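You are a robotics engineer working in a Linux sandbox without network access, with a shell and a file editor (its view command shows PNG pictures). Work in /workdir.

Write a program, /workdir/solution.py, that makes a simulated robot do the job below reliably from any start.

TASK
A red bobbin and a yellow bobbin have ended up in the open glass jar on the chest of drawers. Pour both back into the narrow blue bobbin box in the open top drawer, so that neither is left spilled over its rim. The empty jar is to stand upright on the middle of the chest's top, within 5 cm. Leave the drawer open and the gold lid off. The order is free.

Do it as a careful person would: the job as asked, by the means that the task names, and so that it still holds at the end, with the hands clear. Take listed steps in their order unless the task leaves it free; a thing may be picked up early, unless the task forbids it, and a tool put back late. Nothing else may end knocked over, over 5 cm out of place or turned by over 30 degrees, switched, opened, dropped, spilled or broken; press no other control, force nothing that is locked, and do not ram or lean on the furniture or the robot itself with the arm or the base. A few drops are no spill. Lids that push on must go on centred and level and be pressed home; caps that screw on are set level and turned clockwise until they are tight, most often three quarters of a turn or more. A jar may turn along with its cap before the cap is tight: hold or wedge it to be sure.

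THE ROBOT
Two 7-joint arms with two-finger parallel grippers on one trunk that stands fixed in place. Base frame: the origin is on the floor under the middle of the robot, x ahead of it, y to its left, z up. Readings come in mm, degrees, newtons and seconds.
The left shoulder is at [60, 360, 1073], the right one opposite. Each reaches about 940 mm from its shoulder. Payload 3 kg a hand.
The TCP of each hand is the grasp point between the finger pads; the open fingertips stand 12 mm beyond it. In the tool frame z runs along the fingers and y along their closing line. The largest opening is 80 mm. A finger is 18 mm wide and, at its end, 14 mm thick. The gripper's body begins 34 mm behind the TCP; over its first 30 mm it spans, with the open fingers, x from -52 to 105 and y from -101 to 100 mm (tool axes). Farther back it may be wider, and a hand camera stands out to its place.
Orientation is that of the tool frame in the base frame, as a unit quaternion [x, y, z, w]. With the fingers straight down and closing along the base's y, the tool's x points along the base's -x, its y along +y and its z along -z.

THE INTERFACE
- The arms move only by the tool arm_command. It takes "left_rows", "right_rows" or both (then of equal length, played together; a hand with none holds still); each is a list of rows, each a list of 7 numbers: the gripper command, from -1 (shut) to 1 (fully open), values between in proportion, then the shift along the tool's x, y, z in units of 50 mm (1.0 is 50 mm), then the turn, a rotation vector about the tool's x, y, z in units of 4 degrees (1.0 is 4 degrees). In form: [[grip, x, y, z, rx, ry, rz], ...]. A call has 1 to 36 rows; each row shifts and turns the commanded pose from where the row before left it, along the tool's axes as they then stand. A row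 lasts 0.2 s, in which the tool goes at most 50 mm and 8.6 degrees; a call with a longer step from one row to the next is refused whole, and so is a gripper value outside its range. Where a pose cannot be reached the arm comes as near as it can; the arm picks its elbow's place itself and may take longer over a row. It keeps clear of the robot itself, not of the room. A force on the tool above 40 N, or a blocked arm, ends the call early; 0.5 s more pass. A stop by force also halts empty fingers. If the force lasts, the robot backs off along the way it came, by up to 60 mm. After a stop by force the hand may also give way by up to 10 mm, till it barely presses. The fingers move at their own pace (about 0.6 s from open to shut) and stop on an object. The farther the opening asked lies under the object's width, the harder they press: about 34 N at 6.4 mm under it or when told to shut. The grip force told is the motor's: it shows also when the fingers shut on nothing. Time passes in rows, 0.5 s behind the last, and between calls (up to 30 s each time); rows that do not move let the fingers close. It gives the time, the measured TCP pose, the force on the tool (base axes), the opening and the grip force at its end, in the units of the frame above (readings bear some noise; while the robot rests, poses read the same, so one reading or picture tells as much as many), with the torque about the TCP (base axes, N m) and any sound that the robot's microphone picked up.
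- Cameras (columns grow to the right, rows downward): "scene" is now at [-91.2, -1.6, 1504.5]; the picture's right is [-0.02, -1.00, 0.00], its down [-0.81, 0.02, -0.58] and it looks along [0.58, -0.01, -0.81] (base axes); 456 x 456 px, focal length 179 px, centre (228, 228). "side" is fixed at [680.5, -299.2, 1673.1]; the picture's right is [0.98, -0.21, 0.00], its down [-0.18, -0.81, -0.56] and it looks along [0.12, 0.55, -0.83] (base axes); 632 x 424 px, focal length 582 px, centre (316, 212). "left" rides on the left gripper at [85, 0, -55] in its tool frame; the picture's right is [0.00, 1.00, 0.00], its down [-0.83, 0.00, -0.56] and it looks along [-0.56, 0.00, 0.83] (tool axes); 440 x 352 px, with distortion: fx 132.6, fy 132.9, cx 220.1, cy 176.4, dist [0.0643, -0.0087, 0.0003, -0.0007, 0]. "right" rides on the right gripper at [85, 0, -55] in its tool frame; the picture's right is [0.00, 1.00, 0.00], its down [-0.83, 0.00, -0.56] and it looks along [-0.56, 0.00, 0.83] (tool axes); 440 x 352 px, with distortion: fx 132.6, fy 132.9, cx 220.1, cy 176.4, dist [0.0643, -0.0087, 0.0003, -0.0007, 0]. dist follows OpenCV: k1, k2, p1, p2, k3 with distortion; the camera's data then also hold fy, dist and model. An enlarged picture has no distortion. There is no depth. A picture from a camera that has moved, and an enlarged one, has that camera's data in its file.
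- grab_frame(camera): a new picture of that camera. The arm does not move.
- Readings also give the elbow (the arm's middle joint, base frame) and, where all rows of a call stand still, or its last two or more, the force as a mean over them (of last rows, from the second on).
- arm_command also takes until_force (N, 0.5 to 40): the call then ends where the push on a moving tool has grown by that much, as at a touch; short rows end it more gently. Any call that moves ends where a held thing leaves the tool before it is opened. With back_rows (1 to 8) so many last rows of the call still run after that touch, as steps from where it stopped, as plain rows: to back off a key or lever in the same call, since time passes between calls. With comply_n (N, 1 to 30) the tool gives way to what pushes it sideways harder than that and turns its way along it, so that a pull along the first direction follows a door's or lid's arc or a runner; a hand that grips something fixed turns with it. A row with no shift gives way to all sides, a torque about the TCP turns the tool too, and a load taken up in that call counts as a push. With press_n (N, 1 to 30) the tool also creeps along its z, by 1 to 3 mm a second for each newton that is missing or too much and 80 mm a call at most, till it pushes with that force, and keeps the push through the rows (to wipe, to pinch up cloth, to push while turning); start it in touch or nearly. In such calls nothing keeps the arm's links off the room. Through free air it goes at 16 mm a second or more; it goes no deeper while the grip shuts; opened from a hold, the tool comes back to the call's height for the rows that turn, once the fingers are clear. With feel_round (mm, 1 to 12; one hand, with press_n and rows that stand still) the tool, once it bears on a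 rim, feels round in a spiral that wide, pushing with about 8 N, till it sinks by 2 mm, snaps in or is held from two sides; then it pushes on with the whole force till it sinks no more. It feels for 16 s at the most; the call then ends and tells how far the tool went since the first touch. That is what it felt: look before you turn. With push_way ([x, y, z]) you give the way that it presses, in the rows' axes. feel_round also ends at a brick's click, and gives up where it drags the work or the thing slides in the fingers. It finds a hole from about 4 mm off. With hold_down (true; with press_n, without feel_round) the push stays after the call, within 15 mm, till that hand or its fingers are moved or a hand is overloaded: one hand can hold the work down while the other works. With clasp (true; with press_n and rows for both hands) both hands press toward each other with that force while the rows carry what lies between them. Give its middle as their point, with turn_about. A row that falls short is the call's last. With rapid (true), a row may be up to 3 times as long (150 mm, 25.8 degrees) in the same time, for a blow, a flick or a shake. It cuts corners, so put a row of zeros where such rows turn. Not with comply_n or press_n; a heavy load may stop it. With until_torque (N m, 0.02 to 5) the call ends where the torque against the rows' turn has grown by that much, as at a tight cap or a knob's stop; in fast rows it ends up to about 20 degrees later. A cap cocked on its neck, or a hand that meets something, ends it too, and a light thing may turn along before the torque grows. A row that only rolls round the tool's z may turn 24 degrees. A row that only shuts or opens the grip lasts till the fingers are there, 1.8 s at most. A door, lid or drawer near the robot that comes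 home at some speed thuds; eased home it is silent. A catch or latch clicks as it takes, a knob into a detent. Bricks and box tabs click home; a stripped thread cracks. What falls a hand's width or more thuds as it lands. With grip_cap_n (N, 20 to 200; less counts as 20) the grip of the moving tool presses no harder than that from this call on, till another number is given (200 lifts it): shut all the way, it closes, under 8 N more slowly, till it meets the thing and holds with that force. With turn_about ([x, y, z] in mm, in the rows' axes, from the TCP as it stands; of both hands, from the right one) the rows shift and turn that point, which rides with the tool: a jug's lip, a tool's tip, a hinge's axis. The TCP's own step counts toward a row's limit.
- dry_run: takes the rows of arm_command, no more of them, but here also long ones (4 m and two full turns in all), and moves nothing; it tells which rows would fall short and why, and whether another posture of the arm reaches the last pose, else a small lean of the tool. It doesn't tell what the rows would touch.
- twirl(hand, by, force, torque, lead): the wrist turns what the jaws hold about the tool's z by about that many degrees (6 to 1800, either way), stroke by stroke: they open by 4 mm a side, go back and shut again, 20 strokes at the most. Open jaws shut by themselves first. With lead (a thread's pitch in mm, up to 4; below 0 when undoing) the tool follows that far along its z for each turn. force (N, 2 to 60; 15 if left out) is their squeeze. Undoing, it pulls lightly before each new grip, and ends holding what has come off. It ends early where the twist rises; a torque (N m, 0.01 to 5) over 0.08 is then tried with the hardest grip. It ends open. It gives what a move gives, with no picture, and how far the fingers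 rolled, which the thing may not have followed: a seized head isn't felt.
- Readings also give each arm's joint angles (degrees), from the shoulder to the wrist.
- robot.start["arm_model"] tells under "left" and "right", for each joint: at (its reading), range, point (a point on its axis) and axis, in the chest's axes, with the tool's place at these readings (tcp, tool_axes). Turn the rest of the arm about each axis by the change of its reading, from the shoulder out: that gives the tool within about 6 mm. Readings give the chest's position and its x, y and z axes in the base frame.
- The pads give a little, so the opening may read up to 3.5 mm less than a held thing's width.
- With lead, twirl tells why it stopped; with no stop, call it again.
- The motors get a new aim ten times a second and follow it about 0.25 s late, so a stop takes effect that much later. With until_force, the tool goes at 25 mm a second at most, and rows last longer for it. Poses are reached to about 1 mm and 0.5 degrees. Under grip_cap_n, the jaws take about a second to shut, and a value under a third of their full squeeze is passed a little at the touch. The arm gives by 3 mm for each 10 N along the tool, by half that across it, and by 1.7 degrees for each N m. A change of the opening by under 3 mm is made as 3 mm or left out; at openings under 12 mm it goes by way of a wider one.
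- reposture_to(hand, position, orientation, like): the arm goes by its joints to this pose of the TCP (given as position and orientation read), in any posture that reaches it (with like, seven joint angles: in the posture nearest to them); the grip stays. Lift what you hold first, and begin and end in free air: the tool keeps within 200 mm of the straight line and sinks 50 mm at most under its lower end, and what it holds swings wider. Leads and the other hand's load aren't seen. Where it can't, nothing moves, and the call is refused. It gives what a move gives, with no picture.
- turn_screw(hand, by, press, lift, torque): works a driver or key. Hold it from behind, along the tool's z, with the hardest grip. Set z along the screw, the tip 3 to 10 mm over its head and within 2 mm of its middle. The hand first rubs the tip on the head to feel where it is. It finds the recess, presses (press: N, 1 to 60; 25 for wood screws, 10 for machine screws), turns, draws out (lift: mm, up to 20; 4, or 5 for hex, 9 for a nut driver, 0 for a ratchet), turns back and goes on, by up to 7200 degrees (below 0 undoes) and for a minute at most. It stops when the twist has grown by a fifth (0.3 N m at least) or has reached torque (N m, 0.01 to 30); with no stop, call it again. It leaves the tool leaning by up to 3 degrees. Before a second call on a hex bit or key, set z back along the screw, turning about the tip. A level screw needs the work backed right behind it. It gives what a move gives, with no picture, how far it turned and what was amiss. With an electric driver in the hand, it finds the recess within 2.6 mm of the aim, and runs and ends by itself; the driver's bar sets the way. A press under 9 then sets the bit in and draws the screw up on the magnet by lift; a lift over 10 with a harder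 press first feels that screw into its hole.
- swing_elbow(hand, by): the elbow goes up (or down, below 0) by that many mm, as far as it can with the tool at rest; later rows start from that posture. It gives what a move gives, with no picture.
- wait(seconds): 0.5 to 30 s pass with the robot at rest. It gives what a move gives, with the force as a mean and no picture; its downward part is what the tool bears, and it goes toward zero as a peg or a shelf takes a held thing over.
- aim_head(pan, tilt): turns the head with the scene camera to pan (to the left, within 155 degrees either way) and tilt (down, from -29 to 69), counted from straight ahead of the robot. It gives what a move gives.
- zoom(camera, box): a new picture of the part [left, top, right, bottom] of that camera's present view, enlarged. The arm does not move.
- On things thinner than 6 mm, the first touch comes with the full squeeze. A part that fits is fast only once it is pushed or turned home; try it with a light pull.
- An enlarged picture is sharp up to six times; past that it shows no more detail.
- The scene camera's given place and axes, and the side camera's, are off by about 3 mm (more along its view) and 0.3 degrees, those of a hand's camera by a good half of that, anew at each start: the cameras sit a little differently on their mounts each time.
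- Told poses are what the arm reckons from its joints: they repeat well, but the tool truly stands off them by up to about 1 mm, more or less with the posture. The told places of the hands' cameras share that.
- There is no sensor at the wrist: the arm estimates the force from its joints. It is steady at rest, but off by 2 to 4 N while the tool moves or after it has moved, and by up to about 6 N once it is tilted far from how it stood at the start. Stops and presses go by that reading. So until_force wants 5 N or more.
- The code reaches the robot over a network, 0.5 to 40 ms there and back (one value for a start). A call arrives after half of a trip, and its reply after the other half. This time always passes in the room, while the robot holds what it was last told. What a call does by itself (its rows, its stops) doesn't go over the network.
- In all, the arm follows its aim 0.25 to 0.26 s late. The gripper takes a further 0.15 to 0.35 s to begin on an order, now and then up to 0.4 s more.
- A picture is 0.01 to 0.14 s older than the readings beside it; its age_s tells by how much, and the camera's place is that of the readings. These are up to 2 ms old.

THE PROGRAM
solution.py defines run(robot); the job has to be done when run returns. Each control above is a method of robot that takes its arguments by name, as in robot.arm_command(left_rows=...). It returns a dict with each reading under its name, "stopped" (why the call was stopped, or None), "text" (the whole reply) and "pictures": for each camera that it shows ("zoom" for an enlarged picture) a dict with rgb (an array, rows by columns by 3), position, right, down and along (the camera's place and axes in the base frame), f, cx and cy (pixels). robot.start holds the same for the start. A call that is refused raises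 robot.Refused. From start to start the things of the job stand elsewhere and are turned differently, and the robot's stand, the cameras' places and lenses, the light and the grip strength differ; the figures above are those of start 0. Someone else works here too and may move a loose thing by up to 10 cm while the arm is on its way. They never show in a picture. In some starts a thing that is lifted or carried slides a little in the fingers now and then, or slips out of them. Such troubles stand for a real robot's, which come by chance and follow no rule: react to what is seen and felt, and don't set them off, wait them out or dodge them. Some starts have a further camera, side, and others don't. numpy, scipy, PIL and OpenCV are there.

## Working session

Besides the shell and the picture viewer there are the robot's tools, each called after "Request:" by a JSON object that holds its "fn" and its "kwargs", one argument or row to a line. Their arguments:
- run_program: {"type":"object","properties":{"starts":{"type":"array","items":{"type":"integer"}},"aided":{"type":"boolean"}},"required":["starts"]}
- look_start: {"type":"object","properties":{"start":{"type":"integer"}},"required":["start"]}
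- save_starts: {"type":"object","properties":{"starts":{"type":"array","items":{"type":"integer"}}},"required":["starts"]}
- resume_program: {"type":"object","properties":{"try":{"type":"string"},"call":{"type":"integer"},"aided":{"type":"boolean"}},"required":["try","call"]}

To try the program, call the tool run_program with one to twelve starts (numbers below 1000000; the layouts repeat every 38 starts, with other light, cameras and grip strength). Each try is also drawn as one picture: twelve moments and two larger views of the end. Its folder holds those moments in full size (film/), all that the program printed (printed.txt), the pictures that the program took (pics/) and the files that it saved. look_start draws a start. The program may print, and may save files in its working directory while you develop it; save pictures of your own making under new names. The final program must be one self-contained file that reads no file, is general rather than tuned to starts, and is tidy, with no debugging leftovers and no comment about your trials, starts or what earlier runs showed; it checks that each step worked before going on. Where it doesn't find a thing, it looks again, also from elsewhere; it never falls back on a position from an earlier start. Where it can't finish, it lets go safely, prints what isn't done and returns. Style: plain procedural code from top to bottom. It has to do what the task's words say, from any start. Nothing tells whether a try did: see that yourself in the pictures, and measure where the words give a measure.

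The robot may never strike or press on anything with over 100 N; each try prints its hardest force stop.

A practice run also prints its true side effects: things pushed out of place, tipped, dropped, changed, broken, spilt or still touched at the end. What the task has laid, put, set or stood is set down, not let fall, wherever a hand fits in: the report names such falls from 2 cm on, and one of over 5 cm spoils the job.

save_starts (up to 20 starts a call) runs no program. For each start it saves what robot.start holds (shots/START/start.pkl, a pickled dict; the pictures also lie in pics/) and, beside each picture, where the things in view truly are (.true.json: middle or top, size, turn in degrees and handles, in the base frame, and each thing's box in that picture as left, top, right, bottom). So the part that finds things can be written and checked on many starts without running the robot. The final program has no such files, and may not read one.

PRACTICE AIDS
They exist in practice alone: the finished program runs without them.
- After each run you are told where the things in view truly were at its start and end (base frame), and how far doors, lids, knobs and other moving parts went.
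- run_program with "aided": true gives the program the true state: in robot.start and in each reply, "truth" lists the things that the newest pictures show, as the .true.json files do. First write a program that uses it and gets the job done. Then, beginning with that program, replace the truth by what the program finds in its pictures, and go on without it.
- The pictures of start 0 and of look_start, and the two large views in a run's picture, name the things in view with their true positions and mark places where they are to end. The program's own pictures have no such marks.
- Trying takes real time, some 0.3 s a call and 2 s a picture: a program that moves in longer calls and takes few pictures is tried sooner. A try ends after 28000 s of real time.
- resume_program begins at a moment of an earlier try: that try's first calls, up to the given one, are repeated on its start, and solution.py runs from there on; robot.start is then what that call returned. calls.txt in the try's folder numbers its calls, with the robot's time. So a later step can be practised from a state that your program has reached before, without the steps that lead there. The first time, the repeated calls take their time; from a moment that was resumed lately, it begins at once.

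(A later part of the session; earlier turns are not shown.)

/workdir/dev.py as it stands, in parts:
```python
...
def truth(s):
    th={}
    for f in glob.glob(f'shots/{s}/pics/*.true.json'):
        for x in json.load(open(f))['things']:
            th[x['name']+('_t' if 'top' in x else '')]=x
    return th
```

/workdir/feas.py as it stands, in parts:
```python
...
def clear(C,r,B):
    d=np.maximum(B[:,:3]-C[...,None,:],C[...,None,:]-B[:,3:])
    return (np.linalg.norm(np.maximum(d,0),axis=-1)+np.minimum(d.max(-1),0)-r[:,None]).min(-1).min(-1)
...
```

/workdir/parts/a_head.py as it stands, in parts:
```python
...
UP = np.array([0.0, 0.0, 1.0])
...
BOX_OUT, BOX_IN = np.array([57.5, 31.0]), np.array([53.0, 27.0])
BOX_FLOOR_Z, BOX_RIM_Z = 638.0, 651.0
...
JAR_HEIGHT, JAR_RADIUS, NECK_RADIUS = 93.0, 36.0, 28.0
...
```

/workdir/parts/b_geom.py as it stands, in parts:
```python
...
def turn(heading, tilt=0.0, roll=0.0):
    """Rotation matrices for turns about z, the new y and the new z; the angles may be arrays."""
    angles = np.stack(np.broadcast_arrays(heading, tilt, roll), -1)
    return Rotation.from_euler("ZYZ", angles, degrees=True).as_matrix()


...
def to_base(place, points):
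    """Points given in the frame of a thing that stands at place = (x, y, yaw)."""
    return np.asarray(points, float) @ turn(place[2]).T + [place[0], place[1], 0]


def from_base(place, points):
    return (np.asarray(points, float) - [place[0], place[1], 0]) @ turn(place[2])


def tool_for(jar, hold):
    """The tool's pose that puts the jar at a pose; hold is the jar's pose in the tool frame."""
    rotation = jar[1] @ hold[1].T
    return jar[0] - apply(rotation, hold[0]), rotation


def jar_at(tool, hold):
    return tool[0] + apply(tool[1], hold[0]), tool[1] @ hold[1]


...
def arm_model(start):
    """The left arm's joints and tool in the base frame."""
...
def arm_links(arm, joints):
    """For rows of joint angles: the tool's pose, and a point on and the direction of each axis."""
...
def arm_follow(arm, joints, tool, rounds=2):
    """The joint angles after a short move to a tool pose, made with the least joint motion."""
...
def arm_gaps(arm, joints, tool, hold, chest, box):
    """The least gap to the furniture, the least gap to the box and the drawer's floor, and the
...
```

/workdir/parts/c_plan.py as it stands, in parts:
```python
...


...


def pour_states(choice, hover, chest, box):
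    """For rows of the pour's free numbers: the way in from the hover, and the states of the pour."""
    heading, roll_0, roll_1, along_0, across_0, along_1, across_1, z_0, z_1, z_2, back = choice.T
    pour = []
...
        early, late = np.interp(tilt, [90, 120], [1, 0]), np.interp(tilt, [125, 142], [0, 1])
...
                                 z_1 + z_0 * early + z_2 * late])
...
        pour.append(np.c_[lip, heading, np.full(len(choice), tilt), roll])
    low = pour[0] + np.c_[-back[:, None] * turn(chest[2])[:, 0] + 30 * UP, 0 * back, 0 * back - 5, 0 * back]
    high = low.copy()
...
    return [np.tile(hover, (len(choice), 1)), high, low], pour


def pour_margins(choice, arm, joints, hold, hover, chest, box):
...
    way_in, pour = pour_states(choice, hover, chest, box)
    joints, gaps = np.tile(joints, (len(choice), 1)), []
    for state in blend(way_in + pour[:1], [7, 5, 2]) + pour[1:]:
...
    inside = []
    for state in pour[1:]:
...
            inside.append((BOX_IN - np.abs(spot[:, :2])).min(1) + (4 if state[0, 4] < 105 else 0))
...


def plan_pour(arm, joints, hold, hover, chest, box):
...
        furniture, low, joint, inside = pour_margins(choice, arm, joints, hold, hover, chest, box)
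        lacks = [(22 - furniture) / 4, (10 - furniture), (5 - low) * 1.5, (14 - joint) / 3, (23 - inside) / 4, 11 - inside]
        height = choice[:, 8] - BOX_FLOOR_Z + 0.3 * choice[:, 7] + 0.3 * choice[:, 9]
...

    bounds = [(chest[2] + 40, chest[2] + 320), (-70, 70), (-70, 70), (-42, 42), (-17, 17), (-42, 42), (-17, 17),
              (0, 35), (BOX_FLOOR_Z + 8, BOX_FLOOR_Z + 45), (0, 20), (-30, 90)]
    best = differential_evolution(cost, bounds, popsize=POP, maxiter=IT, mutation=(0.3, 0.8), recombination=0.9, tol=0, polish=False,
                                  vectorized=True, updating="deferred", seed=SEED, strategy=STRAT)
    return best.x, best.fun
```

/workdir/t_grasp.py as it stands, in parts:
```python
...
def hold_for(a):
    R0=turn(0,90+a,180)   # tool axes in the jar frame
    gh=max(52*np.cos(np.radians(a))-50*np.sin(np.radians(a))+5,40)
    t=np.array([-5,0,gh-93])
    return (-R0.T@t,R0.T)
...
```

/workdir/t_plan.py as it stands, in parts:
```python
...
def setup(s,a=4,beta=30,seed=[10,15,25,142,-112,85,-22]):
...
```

```bash
cd /workdir; cat >> parts/b_geom.py <<'E'
def arm_swing(arm, joints, by):
    """The joint angles after the elbow has swung about the line from shoulder to wrist, toward the
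    robot's middle by so many degrees, with the tool at rest."""
    tool, points, axes = arm_links(arm, joints)
    jacobian = np.concatenate([np.cross(axes, tool[0][:, None] - points) / 1000, axes], 2)
    idle = np.linalg.svd(jacobian)[0][:, :, -1]
    line = points[:, 4] - points[:, 0]
    rate = np.einsum("nk,nki,ni->n", idle[:, :3], axes[:, :3], line) / np.linalg.norm(line, axis=1)
    return arm_follow(arm, joints + np.clip(idle * (by / rate)[:, None], -25, 25), tool)


E
python3 - <<'E'
s=open('/workdir/parts/c_plan.py').read()
s=s.replace("z_2, back = choice.T","z_2, back, _, roll_high = choice.T")
s=s.replace("    high[:, 2] = hover[2]\n","    high[:, 2], high[:, 5] = hover[2], roll_0 * roll_high\n")
s=s.replace("    for state in blend(way_in","    for _ in range(6):\n        joints = arm_swing(arm, joints, choice[:, 11] / 6)\n    for state in blend(way_in")
s=s.replace("(-30, 90)]","(-30, 90), (-60, 90), (0, 1)]")
open('/workdir/parts/c_plan.py','w').write(s)
E
cat > t_dbg.py <<'E'
from t_plan import *
def show(s,x,a=4):
    hold,ch,box,hover,q,g=setup(s,a)
    wi,pour=pour_states(np.array([x],float),hover,ch,box);q=q[None]
    for _ in range(6): q=arm_swing(arm,q,np.array([x[11]/6]))
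    for st in blend(wi+pour[:1],[7,5,2])+pour[1:]:
        T=tool_for(jar_pose(st),hold);q=arm_follow(arm,q,T);print(st[0],q[0],np.ravel(arm_gaps(arm,q,T,hold,ch,box)),arm_links(arm,q)[1][0,3])
if __name__=='__main__':
    show(0,[90,-50,-50,-20,10,-20,10,15,655,15,40,50,0.5])
E
python3 t_dbg.py; sed -i 's/POP,IT,SEED,STRAT=.*/POP,IT,SEED,STRAT=15,100,0,"randtobest1bin"/' t_plan.py
python3 t_plan.py 4 0 10 20 21 26 32 > v/p0.txt & python3 t_plan.py 4 1 5 6 19 28 37 > v/p1.txt; wait; cat v/p0.txt v/p1.txt
```

```text
[458. 238. 930.  90.  76.  -4.] [ -56.  -55.   82.  144.   53.   61. -103.] [116. 274.  30.] [ -15.  105. 1262.]
[468. 243. 930.  90.  78.  -7.] [ -56.  -55.   82.  145.   56.   57. -105.] [109. 272.  29.] [ -14.  106. 1264.]
[478. 249. 930.  90.  79. -11.] [ -56.  -54.   82.  146.   59.   53. -108.] [103. 270.  28.] [ -11.  108. 1267.]
[489. 255. 930.  90.  81. -14.] [ -57.  -53.   82.  147.   63.   48. -112.] [ 96. 269.  27.] [  -7.  110. 1271.]
[499. 260. 930.  90.  82. -18.] [ -57.  -52.   83.  148.   67.   44. -115.] [ 91. 268.  26.] [  -1.  112. 1276.]
[509. 266. 930.  90.  84. -21.] [ -58.  -50.   84.  149.   71.   39. -119.] [ 86. 268.  25.] [   6.  116. 1282.]
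[519. 272. 930.  90.  85. -25.] [ -60.  -48.   85.  149.   77.   35. -124.] [ 81. 268.  25.] [  16.  120. 1289.]
[519. 272. 884.  90.  85. -30.] [ -67.  -44.   98.  148.   95.   23. -138.] [ 47. 222.  26.] [  45.  117. 1291.]
[519. 272. 838.  90.  85. -35.] [ -75.  -48.  109.  144.  121.   20. -158.] [ 28. 177.  30.] [  68.   95. 1264.]
[519. 272. 792.  90.  85. -40.] [ -76.  -60.  115.  142.  141.   25. -167.] [ 27. 131.  23.] [  63.   60. 1200.]
[519. 272. 746.  90.  85. -45.] [ -76.  -72.  120.  140.  157.   29. -171.] [34. 86.  7.] [  51.   39. 1133.]
[519. 272. 700.  90.  85. -50.] [ -74.  -82.  126.  136.  172.   30. -174.] [-14.  41.  -8.] [  38.   34. 1067.]
[539. 272. 685.  90.  88. -50.] [ -78.  -84.  126.  133.  173.   32. -173.] [ 0. 24. -9.] [  60.   34. 1056.]
[559. 272. 670.  90.  90. -50.] [ -82.  -86.  126.  129.  173.   35. -172.] [16.  8. -9.] [  81.   35. 1045.]
[559. 272. 665.  90. 100. -50.] [ -84.  -84.  126.  133.  176.   45. -170.] [ 14.   9. -12.] [  94.   36. 1056.]
[559. 272. 660.  90. 110. -50.] [ -87.  -83.  127.  136.  179.   56. -168.] [ 11.  11. -15.] [ 112.   38. 1064.]
[559. 272. 655.  90. 120. -50.] [ -92.  -82.  128.  138.  181.   67. -164.] [  9.   8. -17.] [ 135.   42. 1067.]
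[559. 272. 659.  90. 130. -50.] [ -96.  -81.  129.  140.  182.   78. -160.] [  8.  10. -18.] [ 158.   49. 1071.]
[559. 272. 670.  90. 142. -50.] [-102.  -80.  131.  142.  184.   91. -155.] [  3.  12. -20.] [ 189.   60. 1075.]
0 [ 25. 199.  21.] [  4.  -8.  23. 146.  -9.  47. -57.] box [-20.  22.] 93.0 cost 11.0 [ 69. -39. -59.  12.  10.  11.   6.  16. 648.  20.  17.  62.   1.] [18.  5. 12. 20.] 19s
10 [ 25. 199.  39.] [-16.  15.  35. 121. -24.  53. -56.] box [-22.  49.] 1.0 cost 9.5 [ 78. -33. -33. -37. -13. -37. -13.   8. 651.   4.  35.  67.   0.] [22.  5. 16. 16.] 19s
20 [ 25. 201.  23.] [ -5.  -3.  25. 141. -12.  46. -61.] box [-12.  63.] 146.0 cost 12.4 [235.  49.   8.  42. -13.  31. -13.   8. 651.   0.  61.  77.   1.] [17.  5. 11. 16.] 20s
21 [ 25. 199.  22.] [  0.  -3.  19. 141. -13.  46. -61.] box [-11.  65.] 52.0 cost 20.1 [265.  40.  33. -17.  17. -17.   8.  15. 648.  20.  42.  31.   0.] [12.  5. 10. 16.] 21s
26 [ 25. 198.  14.] [  7. -12.  14. 150. -11.  45. -62.] box [-12.  24.] 76.0 cost 11.1 [ 73. -37. -59.  42. -12.  30.  -4.  11. 649.  19.  21.  54.   1.] [19.  5. 12. 19.] 21s
32 [ 25. 198.  18.] [  1.  -5.  13. 144. -13.  45. -66.] box [-16.  62.] 177.0 cost 27.7 [215.  51.  70. -29.  -3.  -7.   5.   5. 659.  16.  67.  37.   0.] [10.  5. 13. 13.] 20s
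1 [ 25. 187.  20.] [ -4.  -5.  21. 143. -12.  46. -64.] box [-86.  89.] 22.0 cost 6.5 [225.  32.  -6.  -9.  -5.  -9.  -5.  18. 646.   3.  43.  29.   1.] [22.  5. 14. 23.] 19s
5 [ 25. 188.  23.] [-10.   1.  18. 136. -16.  45. -70.] box [-143.  148.] 128.0 cost 11.9 [ 73.   1.   1.  36. -11.  36. -11.  10. 653.  20. -14.  56.   1.] [19.  5. 38. 18.] 20s
6 [ 25. 192.  28.] [ -4.  -0.  29. 137. -13.  48. -56.] box [-77.  17.] 7.0 cost 7.4 [161.   2.  18. -22.  -6.  30.  -6.  18. 646.   4.  50.  51.   1.] [22.  5. 14. 22.] 20s
19 [ 25. 188.  14.] [ -1.  -7.   9. 146. -14.  43. -72.] box [-79. 161.] 29.0 cost 6.7 [244.  19.   4.  14.  -7.  11.  -7.  16. 648.   1.  28.  17.   0.] [22.  5. 14. 21.] 21s
28 [ 25. 188.   3.] [  7. -16.  -5. 156. -18.  42. -73.] box [-145.  150.] 25.0 cost 6.5 [228.   2. -20.  19.   5.  22.   5.  18. 646.   5.   4.  30.   1.] [21.  5. 14. 22.] 20s
37 [ 25. 197.  21.] [  8.  -8.  19. 146. -10.  47. -57.] box [-47.  26.] 158.0 cost 7.3 [123. -39.  -3.  14.   7.  11.   7.  15. 649.   0.  40.  36.   1.] [22.  5. 14. 21.] 20s
```

```bash
cd /workdir; cat > t_grasp2.py <<'E'
from t_grasp import *
exec(open('parts/c_plan.py').read())
T=[truth(s) for s in range(38)]
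rng=np.random.default_rng(0)
hold=hold_for(4)
def ev(beta,seed,hh,hx,via):
    res=[];qs=[]
    for t in T:
        ch=np.r_[t['cloth chest top_t']['top'][:2],0];J=np.r_[t['button jar']['centre'][:2],943];box=np.r_[t['bobbin box']['centre'][:2],t['bobbin box']['yaw']]
        d=turn(beta)[:,0]
        S0=np.r_[J+28*d,beta,0,0];S1=S0+[0,0,40,0,0,0];G=np.r_[ch[:2]+28*d[:2],943,beta,0,0]
        hover=np.r_[to_base(ch,[hx,30,930]),hh,75,0];S2=np.r_[(hover[:2]+S1[:2])/2,1000,*via,0]
        pre=S0-np.r_[90*d,0,0,0]
        q=arm_follow(arm,np.array([seed],float),tool_for(jar_pose(pre),hold),15);m=[];q0=q
        for k,st in enumerate(blend([pre,S0,S1,S2,hover,S2,G+[0,0,40,0,0,0],G,G-np.r_[90*d,0,0,0]],[3,1,6,6,6,8,1,3])):
            Tl=tool_for(jar_pose(st),hold);q=arm_follow(arm,q,Tl)
            g=arm_gaps(arm,q,Tl,(hold[0]+[120,0,0],hold[1]),ch,box);m.append((g[0][0],g[2][0],q[0,5]))
            if k==15: qs.append(np.r_[q0[0],q[0]])
        res.append(np.min(m,0))
    return np.min(res,0),np.mean(qs,0),np.std(qs,0).max()
for beta in (20,30,40):
  for seed in ([-45,-30,75,145,-110,60,-10],[-55,-45,85,142,-100,45,0],[0,10,35,142,-110,85,-22],[40,30,-10,142,-100,70,-22]):
    print(beta,seed,*ev(beta,seed,70,-330,(50,30)))
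E
python3 t_grasp2.py
```

```text
20 [-45, -30, 75, 145, -110, 60, -10] [ 4.  5. 11.] [ -97.  -43.  133.  121. -102.   50.  -16. -111.   14.  126.  145.  -32.   47.  -71.] 21.275461597575912
20 [-55, -45, 85, 142, -100, 45, 0] [ 4. 11. -2.] [ -92.  -48.  126.  120.  -98.   44.  -15. -100.   11.  115.  145.  -30.   47.  -73.] 29.870273455161616
20 [0, 10, 35, 142, -110, 85, -22] [ 4. 11. 38.] [   5.   36.   35.  124. -128.   87.  -31.  -26.   -8.   42.  147.  -11.   40.  -87.] 16.074462322475004
20 [40, 30, -10, 142, -100, 70, -22] [ 4. 19. 34.] [  46.   31.   -7.  122. -115.   70.  -23.   27.   -7.  -13.  146.  -20.   42.  -80.] 10.476846938829167
30 [-45, -30, 75, 145, -110, 60, -10] [ 4.  4. 19.] [-101.  -45.  139.  114.  -87.   56.  -28. -115.   13.  130.  145.  -30.   46.  -73.] 22.193205892065386
30 [-55, -45, 85, 142, -100, 45, 0] [ 4.  9. 17.] [ -95.  -50.  131.  114.  -82.   50.  -28. -103.   12.  118.  145.  -30.   47.  -73.] 27.62501460182208
30 [0, 10, 35, 142, -110, 85, -22] [ 4. 10.  6.] [   8.   42.   37.  116. -119.   95.  -35.  -31.   -8.   47.  147.  -10.   41.  -87.] 17.42210000241538
30 [40, 30, -10, 142, -100, 70, -22] [ 4. 19. 40.] [  47.   35.   -6.  114. -102.   75.  -29.   26.   -7.  -12.  146.  -20.   42.  -80.] 10.976512725700552
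40 [-45, -30, 75, 145, -110, 60, -10] [ 4.  1. 30.] [-106.  -48.  145.  104.  -75.   65.  -37. -121.   13.  136.  145.  -30.   46.  -73.] 15.384541235394119
40 [-55, -45, 85, 142, -100, 45, 0] [ 4.  5. 26.] [ -98.  -54.  133.  105.  -66.   57.  -39. -101.   11.  116.  145.  -29.   46.  -74.] 30.512635145836025
40 [0, 10, 35, 142, -110, 85, -22] [-3. 12. 18.] [  12.   49.   38.  105. -113.  102.  -39.  -39.   -4.   55.  146.  -14.   42.  -84.] 24.687786873903217
40 [40, 30, -10, 142, -100, 70, -22] [ 4. 19. 40.] [ 48.  41.  -5. 104. -90.  81. -35.  26.  -7. -12. 146. -20.  42. -80.] 12.028019031010158
```

```bash
cd /workdir; python3 - <<'E'
s=open('/workdir/parts/b_geom.py').read()
i=s.index('def arm_swing');s=s[:i]
open('/workdir/parts/b_geom.py','w').write(s)
E
cat > t_seed.py <<'E'
from t_grasp import *
exec(open('parts/c_plan.py').read())
def arm_swing(arm, joints, by):
    tool, points, axes = arm_links(arm, joints)
    jacobian = np.concatenate([np.cross(axes, tool[0][:, None] - points) / 1000, axes], 2)
    idle = np.linalg.svd(jacobian)[0][:, :, -1]
    line = points[:, 4] - points[:, 0]
    rate = np.einsum("nk,nki,ni->n", idle[:, :3], axes[:, :3], line) / np.linalg.norm(line, axis=1)
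    return arm_follow(arm, joints + np.clip(idle * (by / rate)[:, None], -10, 10), tool)
hold=hold_for(4)
for x in (450,550,680):
    q=arm_follow(arm,np.array([[70,30,-55,125,30,60,-90.]]),tool_for(jar_pose([x,330,930,90,85,0]),hold),12)
    print(x)
    L=[]
    q1=q
    for k in range(16):
        q1=arm_swing(arm,q1,np.array([-3.]))
        if k%4==3:L.insert(0,q1)
    q1=q;L.append(q)
    for k in range(20):
        q1=arm_swing(arm,q1,np.array([3.]))
        if k%4==3:L.append(q1)
    for q1 in L: print(q1[0],arm_links(arm,q1)[1][0,3])
E
python3 t_seed.py
```

```text
450
[ 79. -41. -69. 151. -48.  58. -44.] [ 100.  558. 1330.]
[ 69. -30. -61. 152. -36.  50. -52.] [  84.  501. 1367.]
[ 49. -20. -40. 154. -20.  44. -64.] [  68.  432. 1391.]
[ 12. -16.  -1. 154.  -2.  42. -78.] [  53.  363. 1399.]
[-24. -19.  37. 154.  15.  43. -91.] [  41.  298. 1393.]
[ -46.  -29.   59.  153.   33.   48. -103.] [  30.  227. 1370.]
[ -56.  -40.   69.  151.   45.   56. -113.] [  23.  167. 1334.]
[ -62.  -52.   74.  150.   55.   64. -119.] [  21.  117. 1288.]
[ -66.  -63.   75.  149.   63.   74. -125.] [  23.   79. 1234.]
[ -70.  -75.   76.  148.   69.   84. -128.] [  31.   51. 1175.]
550
[-58.   0.  67. 136.  -2.  44. -80.] [ 143.  350. 1389.]
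[-17.   0.  25. 136.  -2.  44. -80.] [ 143.  348. 1389.]
[ 23.   0. -15. 136.  -1.  44. -80.] [ 143.  347. 1389.]
[ 63.   0. -54. 136.  -1.  44. -81.] [ 142.  346. 1389.]
[ 95.   3. -86. 136.   3.  44. -84.] [ 140.  330. 1388.]
[ 97.  16. -89. 136.  21.  46. -96.] [ 131.  264. 1377.]
[  97.   28.  -90.  134.   35.   51. -107.] [ 124.  203. 1352.]
[  96.   40.  -91.  133.   47.   59. -115.] [ 120.  151. 1316.]
[  95.   52.  -93.  132.   57.   67. -121.] [ 119.  108. 1272.]
[  94.   63.  -95.  131.   65.   76. -125.] [ 122.   76. 1221.]
680
[-38.  29.  50. 108. -28.  56. -65.] [ 257.  432. 1323.]
[-16.  22.  25. 108. -13.  52. -75.] [ 249.  379. 1338.]
[ 16.  20.  -9. 109.   3.  52. -85.] [ 242.  323. 1341.]
[ 41.  25. -38. 108.  17.  53. -94.] [ 237.  272. 1333.]
[  56.   32.  -56.  107.   31.   57. -103.] [ 233.  224. 1314.]
[  65.   42.  -68.  106.   43.   63. -110.] [ 230.  180. 1286.]
[  69.   53.  -77.  105.   54.   70. -115.] [ 230.  145. 1250.]
[  71.   63.  -84.  104.   64.   78. -119.] [ 232.  119. 1209.]
[  71.   73.  -90.  103.   72.   86. -122.] [ 237.  102. 1166.]
[  70.   83.  -97.  103.   81.   94. -123.] [ 243.   94. 1121.]
```

```bash
cd /workdir; python3 - <<'E'
s=open('t_grasp2.py').read()
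s=s[:s.index('for beta in')]+'''
for beta in (25,40,55):
  for seed in ([60,40,-30,122,-90,60,-30],[75,50,-50,122,-80,45,-30],[80,65,-65,122,-60,35,-40],[80,80,-80,122,-30,35,-70]):
    print(beta,seed,*ev(beta,seed,70,-300,(60,30)))
'''
open('t_grasp2.py','w').write(s)
E
python3 t_grasp2.py
```

```text
25 [60, 40, -30, 122, -90, 60, -30] [ 4. 24. 29.] [  68.   37.  -30.  118. -100.   62.  -24.   45.   -4.  -31.  141.  -20.   42.  -81.] 10.65715955849189
25 [75, 50, -50, 122, -80, 45, -30] [ 4. 20. 14.] [ 87.  48. -52. 117. -89.  47. -22.  65.  -7. -51. 140. -25.  45. -78.] 12.910043950346802
25 [80, 65, -65, 122, -60, 35, -40] [ -5. -24. -26.] [100.  68. -69. 118. -71.  27. -26.  85.  -6. -71. 140. -23.  45. -79.] 23.8017185633119
25 [80, 80, -80, 122, -30, 35, -70] [  1. -21. -24.] [ 108.   90.  -77.  123.  -31.   11.  -50.  115.    9. -101.  141.   -5.   40.  -92.] 24.292067226424958
40 [60, 40, -30, 122, -90, 60, -30] [ 4. 22. 40.] [ 65.  45. -26. 104. -80.  70. -36.  43.  -3. -29. 141. -20.  42. -81.] 11.96084226323514
40 [75, 50, -50, 122, -80, 45, -30] [ 1. 18. 29.] [ 81.  53. -45. 105. -67.  58. -39.  64.  -6. -50. 141. -24.  44. -78.] 11.863353570659305
40 [80, 65, -65, 122, -60, 35, -40] [ -4. -19.  18.] [ 92.  64. -59. 106. -52.  48. -45.  83.  -6. -69. 140. -24.  46. -78.] 21.50379295279054
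40 [80, 80, -80, 122, -30, 35, -70] [-17.   6.   7.] [ 101.   82.  -71.  109.  -24.   36.  -61.  115.   12. -101.  142.    0.   40.  -96.] 21.962543791092457
55 [60, 40, -30, 122, -90, 60, -30] [-12. -31.  40.] [ 63.  56. -26.  84. -63.  82. -47.  45.  -3. -31. 141. -20.  42. -81.] 16.321875714819125
55 [75, 50, -50, 122, -80, 45, -30] [-14. -33.  41.] [ 75.  63. -43.  85. -49.  73. -52.  66.  -6. -53. 140. -24.  44. -78.] 16.34641352483303
55 [80, 65, -65, 122, -60, 35, -40] [-19. -32.  32.] [ 82.  69. -54.  86. -37.  68. -56.  86.  -6. -72. 140. -24.  45. -78.] 23.6481763714702
55 [80, 80, -80, 122, -30, 35, -70] [-34. -28.  29.] [  90.   83.  -68.   87.  -17.   61.  -67.  115.   14. -100.  142.    3.   40.  -97.] 20.91253574295759
```

```bash
cd /workdir; cat > parts/c_plan.py <<'E'
# ---------------------------------------------------------------- planning the pour
# The jar's state is a row (lip x, y, z, heading, tilt, roll): the lip is the lowest point of the
# mouth, the heading is the way it pours, and the roll turns the hand about the jar's axis.

POUR_TILTS = (90.0, 100.0, 110.0, 120.0, 130.0, 142.0)
# Where the jar is turned to its heading and the elbow is set: in free air, well out from the shoulder.
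STATION, STATION_TILT = np.array([690.0, 300.0, 940.0]), 75.0
# The arm's postures there for a heading of 90, from elbow up to elbow well in.
ELBOW_UP = np.array([41.0, 25, -38, 108, 17, 53, -94])
ELBOW_IN = np.array([75.0, 78, -92, 103, 78, 88, -124])


def jar_pose(state):
    state = np.asarray(state, float)
    heading, tilt, roll = state[..., 3], state[..., 4], state[..., 5]
    return state[..., :3] - NECK_RADIUS * turn(heading, tilt)[..., 0], turn(heading, tilt, roll)


def blend(states, counts):
    """The states on straight lines between the given ones, so many on each line, without the first."""
    return [a + (b - a) * k / n for a, b, n in zip(states, states[1:], counts) for k in range(1, n + 1)]


def pour_states(choice, chest, box):
    """For rows of the pour's free numbers: the states of the way into the drawer, and of the pour."""
    heading, roll_0, roll_1, along_0, across_0, along_1, across_1, z_mid, z_early, z_late, back, _ = choice.T
    same = np.ones(len(choice))
    pour = []
    for tilt in POUR_TILTS:
        share = np.interp(tilt, [95, 125], [0, 1])
        z = z_mid + z_early * np.interp(tilt, [90, 120], [1, 0]) + z_late * np.interp(tilt, [125, 142], [0, 1])
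        lip = to_base(box, np.c_[along_0 + (along_1 - along_0) * share, across_0 + (across_1 - across_0) * share, z])
        roll = roll_0 + (roll_1 - roll_0) * (tilt - POUR_TILTS[0]) / np.ptp(POUR_TILTS)
        pour.append(np.c_[lip, heading, tilt * same, roll])
    low = np.c_[pour[0][:, :3] - np.outer(back, turn(chest[2])[:, 0]) + 30 * UP, heading, 85 * same, roll_0]
    high = np.c_[low[:, :2], STATION[2] * same, heading, STATION_TILT * same, 0 * same]
    return [np.c_[np.outer(same, STATION), high[:, 3:]], high, low], pour


def station_posture(choice, arm, hold, station):
    """The joint angles at the station with the elbow as far in as each choice wants it."""
    joints = ELBOW_UP + np.outer(choice[:, -1], ELBOW_IN - ELBOW_UP)
    joints[:, 6] += choice[:, 0] - 90
    return arm_follow(arm, joints, tool_for(jar_pose(station), hold), rounds=3)


def pour_margins(choice, arm, hold, chest, box):
    """The least gaps and joint margin of each choice, and how far inside the box the bobbins land."""
    way_in, pour = pour_states(choice, chest, box)
    joints, gaps = station_posture(choice, arm, hold, way_in[0]), []
    for state in blend(way_in + pour[:1], [3, 6, 2]) + pour[1:]:
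        tool = tool_for(jar_pose(state), hold)
        joints = arm_follow(arm, joints, tool)
        gaps.append(arm_gaps(arm, joints, tool, hold, chest, box))
    inside = []
    for state in pour[2:]:
        for ahead in (2, 24):
            spot = from_base(box, state[:, :3] + ahead * turn(state[:, 3])[:, :, 0])
            inside.append((BOX_IN - np.abs(spot[:, :2])).min(1))
    return (*np.min(gaps, 0), np.min(inside, 0))


def plan_pour(arm, hold, chest, box):
    """Search for the pour with the lip lowest and best inside the box that keeps the arm clear."""
    def cost(choices):
        choice = choices.T
        furniture, low, joint, inside = pour_margins(choice, arm, hold, chest, box)
        lacks = [(22 - furniture) / 4, 10 - furniture, (5 - low) * 1.5, (16 - joint) / 3, (23 - inside) / 4, 11 - inside]
        height = choice[:, 7] - BOX_FLOOR_Z + 0.3 * choice[:, 8] + 0.3 * choice[:, 9]
        travel = np.abs(choice[:, 1] - choice[:, 2]) + np.hypot(*(choice[:, 3:5] - choice[:, 5:7]).T)
        return sum(np.maximum(lack, 0) ** 2 for lack in lacks) + height / 2.5 + travel / 50

    bounds = [(-70, 70), (-70, 70), (-42, 42), (-17, 17), (-42, 42), (-17, 17),
              (BOX_FLOOR_Z + 8, BOX_FLOOR_Z + 35), (0, 25), (0, 20), (-30, 90), (0, 1)]
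    found = [differential_evolution(cost, [headings] + bounds, strategy=STRAT, popsize=POP, maxiter=IT, tol=0,
                                    mutation=(0.4, 0.9), recombination=0.9, polish=False, vectorized=True,
                                    updating="deferred", seed=SEED)
             for headings in ((45, 110), (110, 190), (190, 290))]
    if DEBUG: print([round(f.fun,1) for f in found])
    return min(found, key=lambda result: result.fun).x


E
cat > t_plan.py <<'E'
import os;os.environ['OPENBLAS_NUM_THREADS']='1'
from t_grasp import *
import time
exec(open('parts/c_plan.py').read())
POP,IT,SEED,STRAT=10,70,0,'randtobest1bin';DEBUG=True
def setup(s):
    t=truth(s);return np.r_[t['cloth chest top_t']['top'][:2],0],np.r_[t['bobbin box']['centre'][:2],t['bobbin box']['yaw']]
if __name__=='__main__':
  hold=hold_for(float(sys.argv[1]))
  for s in [int(x) for x in sys.argv[2:]]:
    ch,box=setup(s)
    t0=time.time()
    x=plan_pour(arm,hold,ch,box)
    print(s,'box',from_base(ch,np.r_[box[:2],0])[:2]+[210,0],box[2]%180,x[:-1],round(x[-1],2),np.ravel(pour_margins(x[None],arm,hold,ch,box)),'%.0fs'%(time.time()-t0),flush=True)
E
python3 t_plan.py 4 0 10 20 21 26 32 > v/p0.txt & python3 t_plan.py 4 1 5 6 19 28 37 > v/p1.txt; wait; cat v/p0.txt v/p1.txt | sed 's/np.float64//g'
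```

```text
[(12.6), (37.7), (27.2)]
0 box [-20.  22.] 93.0 [ 68. -37. -59.  12.  11.  11.   6. 648.  16.  20.  26.] 0.73 [17.  5. 13. 19.] 20s
[(9.4), (9.4), (10.0)]
10 box [-22.  49.] 1.0 [111. -40. -22. -32. -12. -24. -12. 650.  10.   1.  47.] 0.51 [21.  5. 16. 17.] 20s
[(10.3), (19.0), (17.2)]
20 box [-12.  63.] 146.0 [ 82. -36. -48.  32.  12.  18.  12. 650.  11.  12.  37.] 0.67 [21.  5. 16. 17.] 20s
[(9.2), (26.1), (17.6)]
21 box [-11.  65.] 52.0 [ 67. -38. -59. -36.   0. -32.   0. 649.  11.  19.  25.] 0.8 [20.  5. 15. 21.] 20s
[(12.9), (48.8), (40.1)]
26 box [-12.  24.] 76.0 [ 73. -36. -58.  41. -13.  33.  -5. 649.  10.  18.  30.] 0.65 [17.  5. 13. 18.] 19s
[(9.8), (10.8), (11.2)]
32 box [-16.  62.] 177.0 [ 82. -35. -35. -36. -13. -35. -13. 651.   8.   5.  43.] 0.73 [22.  5. 16. 16.] 19s
[(8.3), (8.1), (6.6)]
1 box [-86.  89.] 22.0 [226.  30.  -6.  -4.  -5.  -5.  -5. 646.  18.   3.  46.] 0.67 [21.  5. 15. 22.] 21s
[(11.9), (13.3), (16.0)]
5 box [-143.  148.] 128.0 [ 72.   0.  -0.  36. -11.  36. -11. 653.  10.  20. -11.] 0.42 [18.  5. 36. 18.] 21s
[(7.8), (7.3), (7.3)]
6 box [-77.  17.] 7.0 [216.  50.  -6.  18.   6.  20.   6. 647.  17.   1.  67.] 0.89 [22.  5. 15. 22.] 21s
[(21.7), (21.9), (6.8)]
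19 box [-79. 161.] 29.0 [237.  16.  -2.  22.  -6.  -3.  -6. 647.  17.   1.  24.] 0.69 [22.  5. 16. 22.] 20s
[(11.8), (23.9), (6.6)]
28 box [-145.  150.] 25.0 [230.   0. -18.  16.   6.  24.   5. 647.  18.   4.  32.] 0.66 [21.  5. 16. 22.] 20s
[(8.0), (8.1), (9.5)]
37 box [-47.  26.] 158.0 [106. -31. -14.  20.  10.  19.  10. 649.  14.   1.  46.] 0.51 [22.  5. 18. 18.] 19s
```

```bash
cd /workdir; cat > parts/e_move.py <<'E'
# ---------------------------------------------------------------- moving

OPEN, SHUT = 1.0, -1.0


def tool_pose(reading, hand="left"):
    return np.array(reading[hand + "_position"], float), Rotation.from_quat(reading[hand + "_orientation"]).as_matrix()


def rows_through(pose, poses, grip, step, spin):
    """Rows that lead from a pose through others, at most step mm and spin degrees a row."""
    rows = []
    for goal in poses:
        shift, twist = goal[0] - pose[0], Rotation.from_matrix(pose[1].T @ goal[1]).as_rotvec(degrees=True)
        count = int(max(1, np.ceil(np.linalg.norm(shift) / step - 0.1), np.ceil(np.linalg.norm(twist) / spin - 0.1)))
        for k in range(count):
            axes = pose[1] @ Rotation.from_rotvec(twist * k / count, degrees=True).as_matrix()
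            rows.append([grip, *(shift @ axes / count / 50).tolist(), *(twist / count / 4).tolist()])
        pose = goal
    return rows


def move(robot, reading, poses, grip, step=35.0, spin=6.0, hand="left", **options):
    """Move the tool through the poses and give the last reading; a stop ends the move."""
    rows = rows_through(tool_pose(reading, hand), poses, grip, step, spin)
    for first in range(0, len(rows), 36):
        reading = robot.arm_command(**{hand + "_rows": rows[first:first + 36]}, **options)
        if reading["stopped"]:
            break
    return reading


def carry(robot, reading, hold, states, **pace):
    """Move the held jar from the first of the states through the others."""
    counts = [int(1 + np.abs(b - a)[3:].max() // 10) for a, b in zip(states, states[1:])]
    return move(robot, reading, [tool_for(jar_pose(state), hold) for state in blend(states, counts)], SHUT, **pace)


def take_posture(robot, pose, joints):
    return robot.reposture_to(hand="left", position=pose[0].tolist(),
                              orientation=Rotation.from_matrix(pose[1]).as_quat().tolist(), like=list(map(float, joints)))


def swing_to(robot, reading, pose, joints):
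    """Take another posture at a pose, in steps so that the tool stays near it."""
    now = np.array(reading["left_joint angles"])
    for between in blend([now, joints], [int(1 + np.abs(joints - now).max() // 25)]):
        reading = take_posture(robot, pose, between)
    return reading


E
cat > parts/z_aided.py <<'E'
POP,IT,SEED,STRAT=10,50,0,'randtobest1bin';DEBUG=True
np.set_printoptions(precision=1,suppress=True,linewidth=200)
def hold_for(a):
    R0=turn(0,90+a,180)
    gh=max(52*np.cos(np.radians(a))-50*np.sin(np.radians(a))+5,40)
    t=np.array([-5,0,gh-93])
    return (-R0.T@t,R0.T)
def run(robot):
    r=robot.start;arm=arm_model(r)
    def tr(r):
        return {x['name']+('_t' if 'top' in x else ''):x for x in r['truth']}
    t=tr(r)
    chest=np.r_[t['cloth chest top_t']['top'][:2],0];box=np.r_[t['bobbin box']['centre'][:2],t['bobbin box']['yaw']]
    def log(n):
        snd=[l for l in r['text'].split('\n') if not l.startswith(('left','right','time','chest','head'))]
        print(n,r['time'],r['stopped'],np.array(r['left_joint angles']),r['left_force'],r['left_opening'],r['left_finger_force'],snd)
    def look(n):
        nonlocal t
        z=robot.grab_frame(camera='left');t.update(tr(z));T=tool_pose(r);M=jar_at(T,hold)
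        b=np.r_[t['bobbin box']['centre'][:2],t['bobbin box']['yaw']]
        print('   ',n,'jar',(np.array(t['button jar']['centre'])-M[0])@M[1]+[0,0,46.5],t['button jar']['tilt'],'box',b,[(((np.array(x['centre'])-M[0])@M[1]).round() if x['centre'][2]>655 else ('B',(from_base(b,x['centre'])).round()),x['tilt']) for x in z['truth'] if x['name']=='thread bobbin'])
    hold=hold_for(4)
    x=plan_pour(arm,hold,chest,box)[None];print(x,np.ravel(pour_margins(x,arm,hold,chest,box)))
    r=move(robot,r,[(np.array([380,-420,1200.]),tool_pose(r,'right')[1])],OPEN,step=45,hand='right')
    beta=30;d=turn(beta)[:,0]
    J=np.r_[t['button jar']['centre'][:2],943]
    S0=np.r_[J+28*d,beta,0,0]
    r=take_posture(robot,tool_for(jar_pose(S0+np.r_[-120*d+60*UP,0,0,0]),hold),[50,30,-10,125,-105,70,-28]);log('pre')
    look('pre');J=np.r_[t['button jar']['centre'][:2],943];S0=np.r_[J+28*d,beta,0,0]
    r=move(robot,r,[tool_for(jar_pose(S0+np.r_[-65*d,0,0,0]),hold)],OPEN);log('near')
    look('near');J=np.r_[t['button jar']['centre'][:2],943];S0=np.r_[J+28*d,beta,0,0]
    r=move(robot,r,[tool_for(jar_pose(S0),hold)],OPEN,step=10);log('at')
    r=robot.arm_command(left_rows=[[SHUT,0,0,0,0,0,0]]*2);log('shut')
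    S1=S0+[0,0,40,0,0,0]
    r=carry(robot,r,hold,[S0,S1],step=10);log('lift');look('lift')
    b2=np.r_[t['bobbin box']['centre'][:2],t['bobbin box']['yaw']]
    if np.abs(b2-box).max()>3: box=b2;x=plan_pour(arm,hold,chest,box)[None];print('replan',x)
    way,pour=[[s[0] for s in L] for L in pour_states(x,chest,box)]
    mid=np.r_[STATION[:2],990,60,45,0]
    r=carry(robot,r,hold,[S1,mid,way[0]]);log('station');q_up=np.array(r['left_joint angles'])
    q=station_posture(x,arm,hold,way[0][None]);T0=tool_for(jar_pose(way[0]),hold)
    r=swing_to(robot,r,T0,q[0]);log('swung');print(q)
    r=carry(robot,r,hold,way);log('low');look('low')
    for st in blend(way+pour[:1],[3,6,2])+pour[1:]: q=arm_follow(arm,q,tool_for(jar_pose(st),hold))
    r=carry(robot,r,hold,way[-1:]+pour[:2],step=12,spin=3);log('100');look('100')
    for k in range(1,5):
        r=carry(robot,r,hold,pour[k:k+2],step=6,spin=1.5);log(POUR_TILTS[k+1]);look(POUR_TILTS[k+1])
    print(q)
    r=carry(robot,r,hold,[pour[-1]]+[s+[0,0,8,0,0,0] for s in pour[-2::-1]],step=12,spin=4);log('back');look('back')
    r=carry(robot,r,hold,pour[:1]+way[::-1]);log('station')
    r=swing_to(robot,r,T0,q_up)
    G=np.r_[chest[:2]+28*d[:2],943,beta,0,0]
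    r=carry(robot,r,hold,[way[0],mid,G+[0,0,40,0,0,0],G+[0,0,10,0,0,0]]);log('over')
    r=carry(robot,r,hold,[G+[0,0,10,0,0,0],G-[0,0,4,0,0,0]],step=2,until_force=6);log('down');look('down')
    r=robot.arm_command(left_rows=[[OPEN,0,0,0,0,0,0]]*2)
    T=tool_pose(r)
    r=move(robot,r,[(T[0]-60*d,T[1]),(T[0]-100*d+80*UP,T[1])],OPEN,step=15);log('end');look('end')
E
cat parts/a_head.py parts/b_geom.py parts/c_plan.py parts/e_move.py parts/z_aided.py > solution.py
```

```text
(no output)
```

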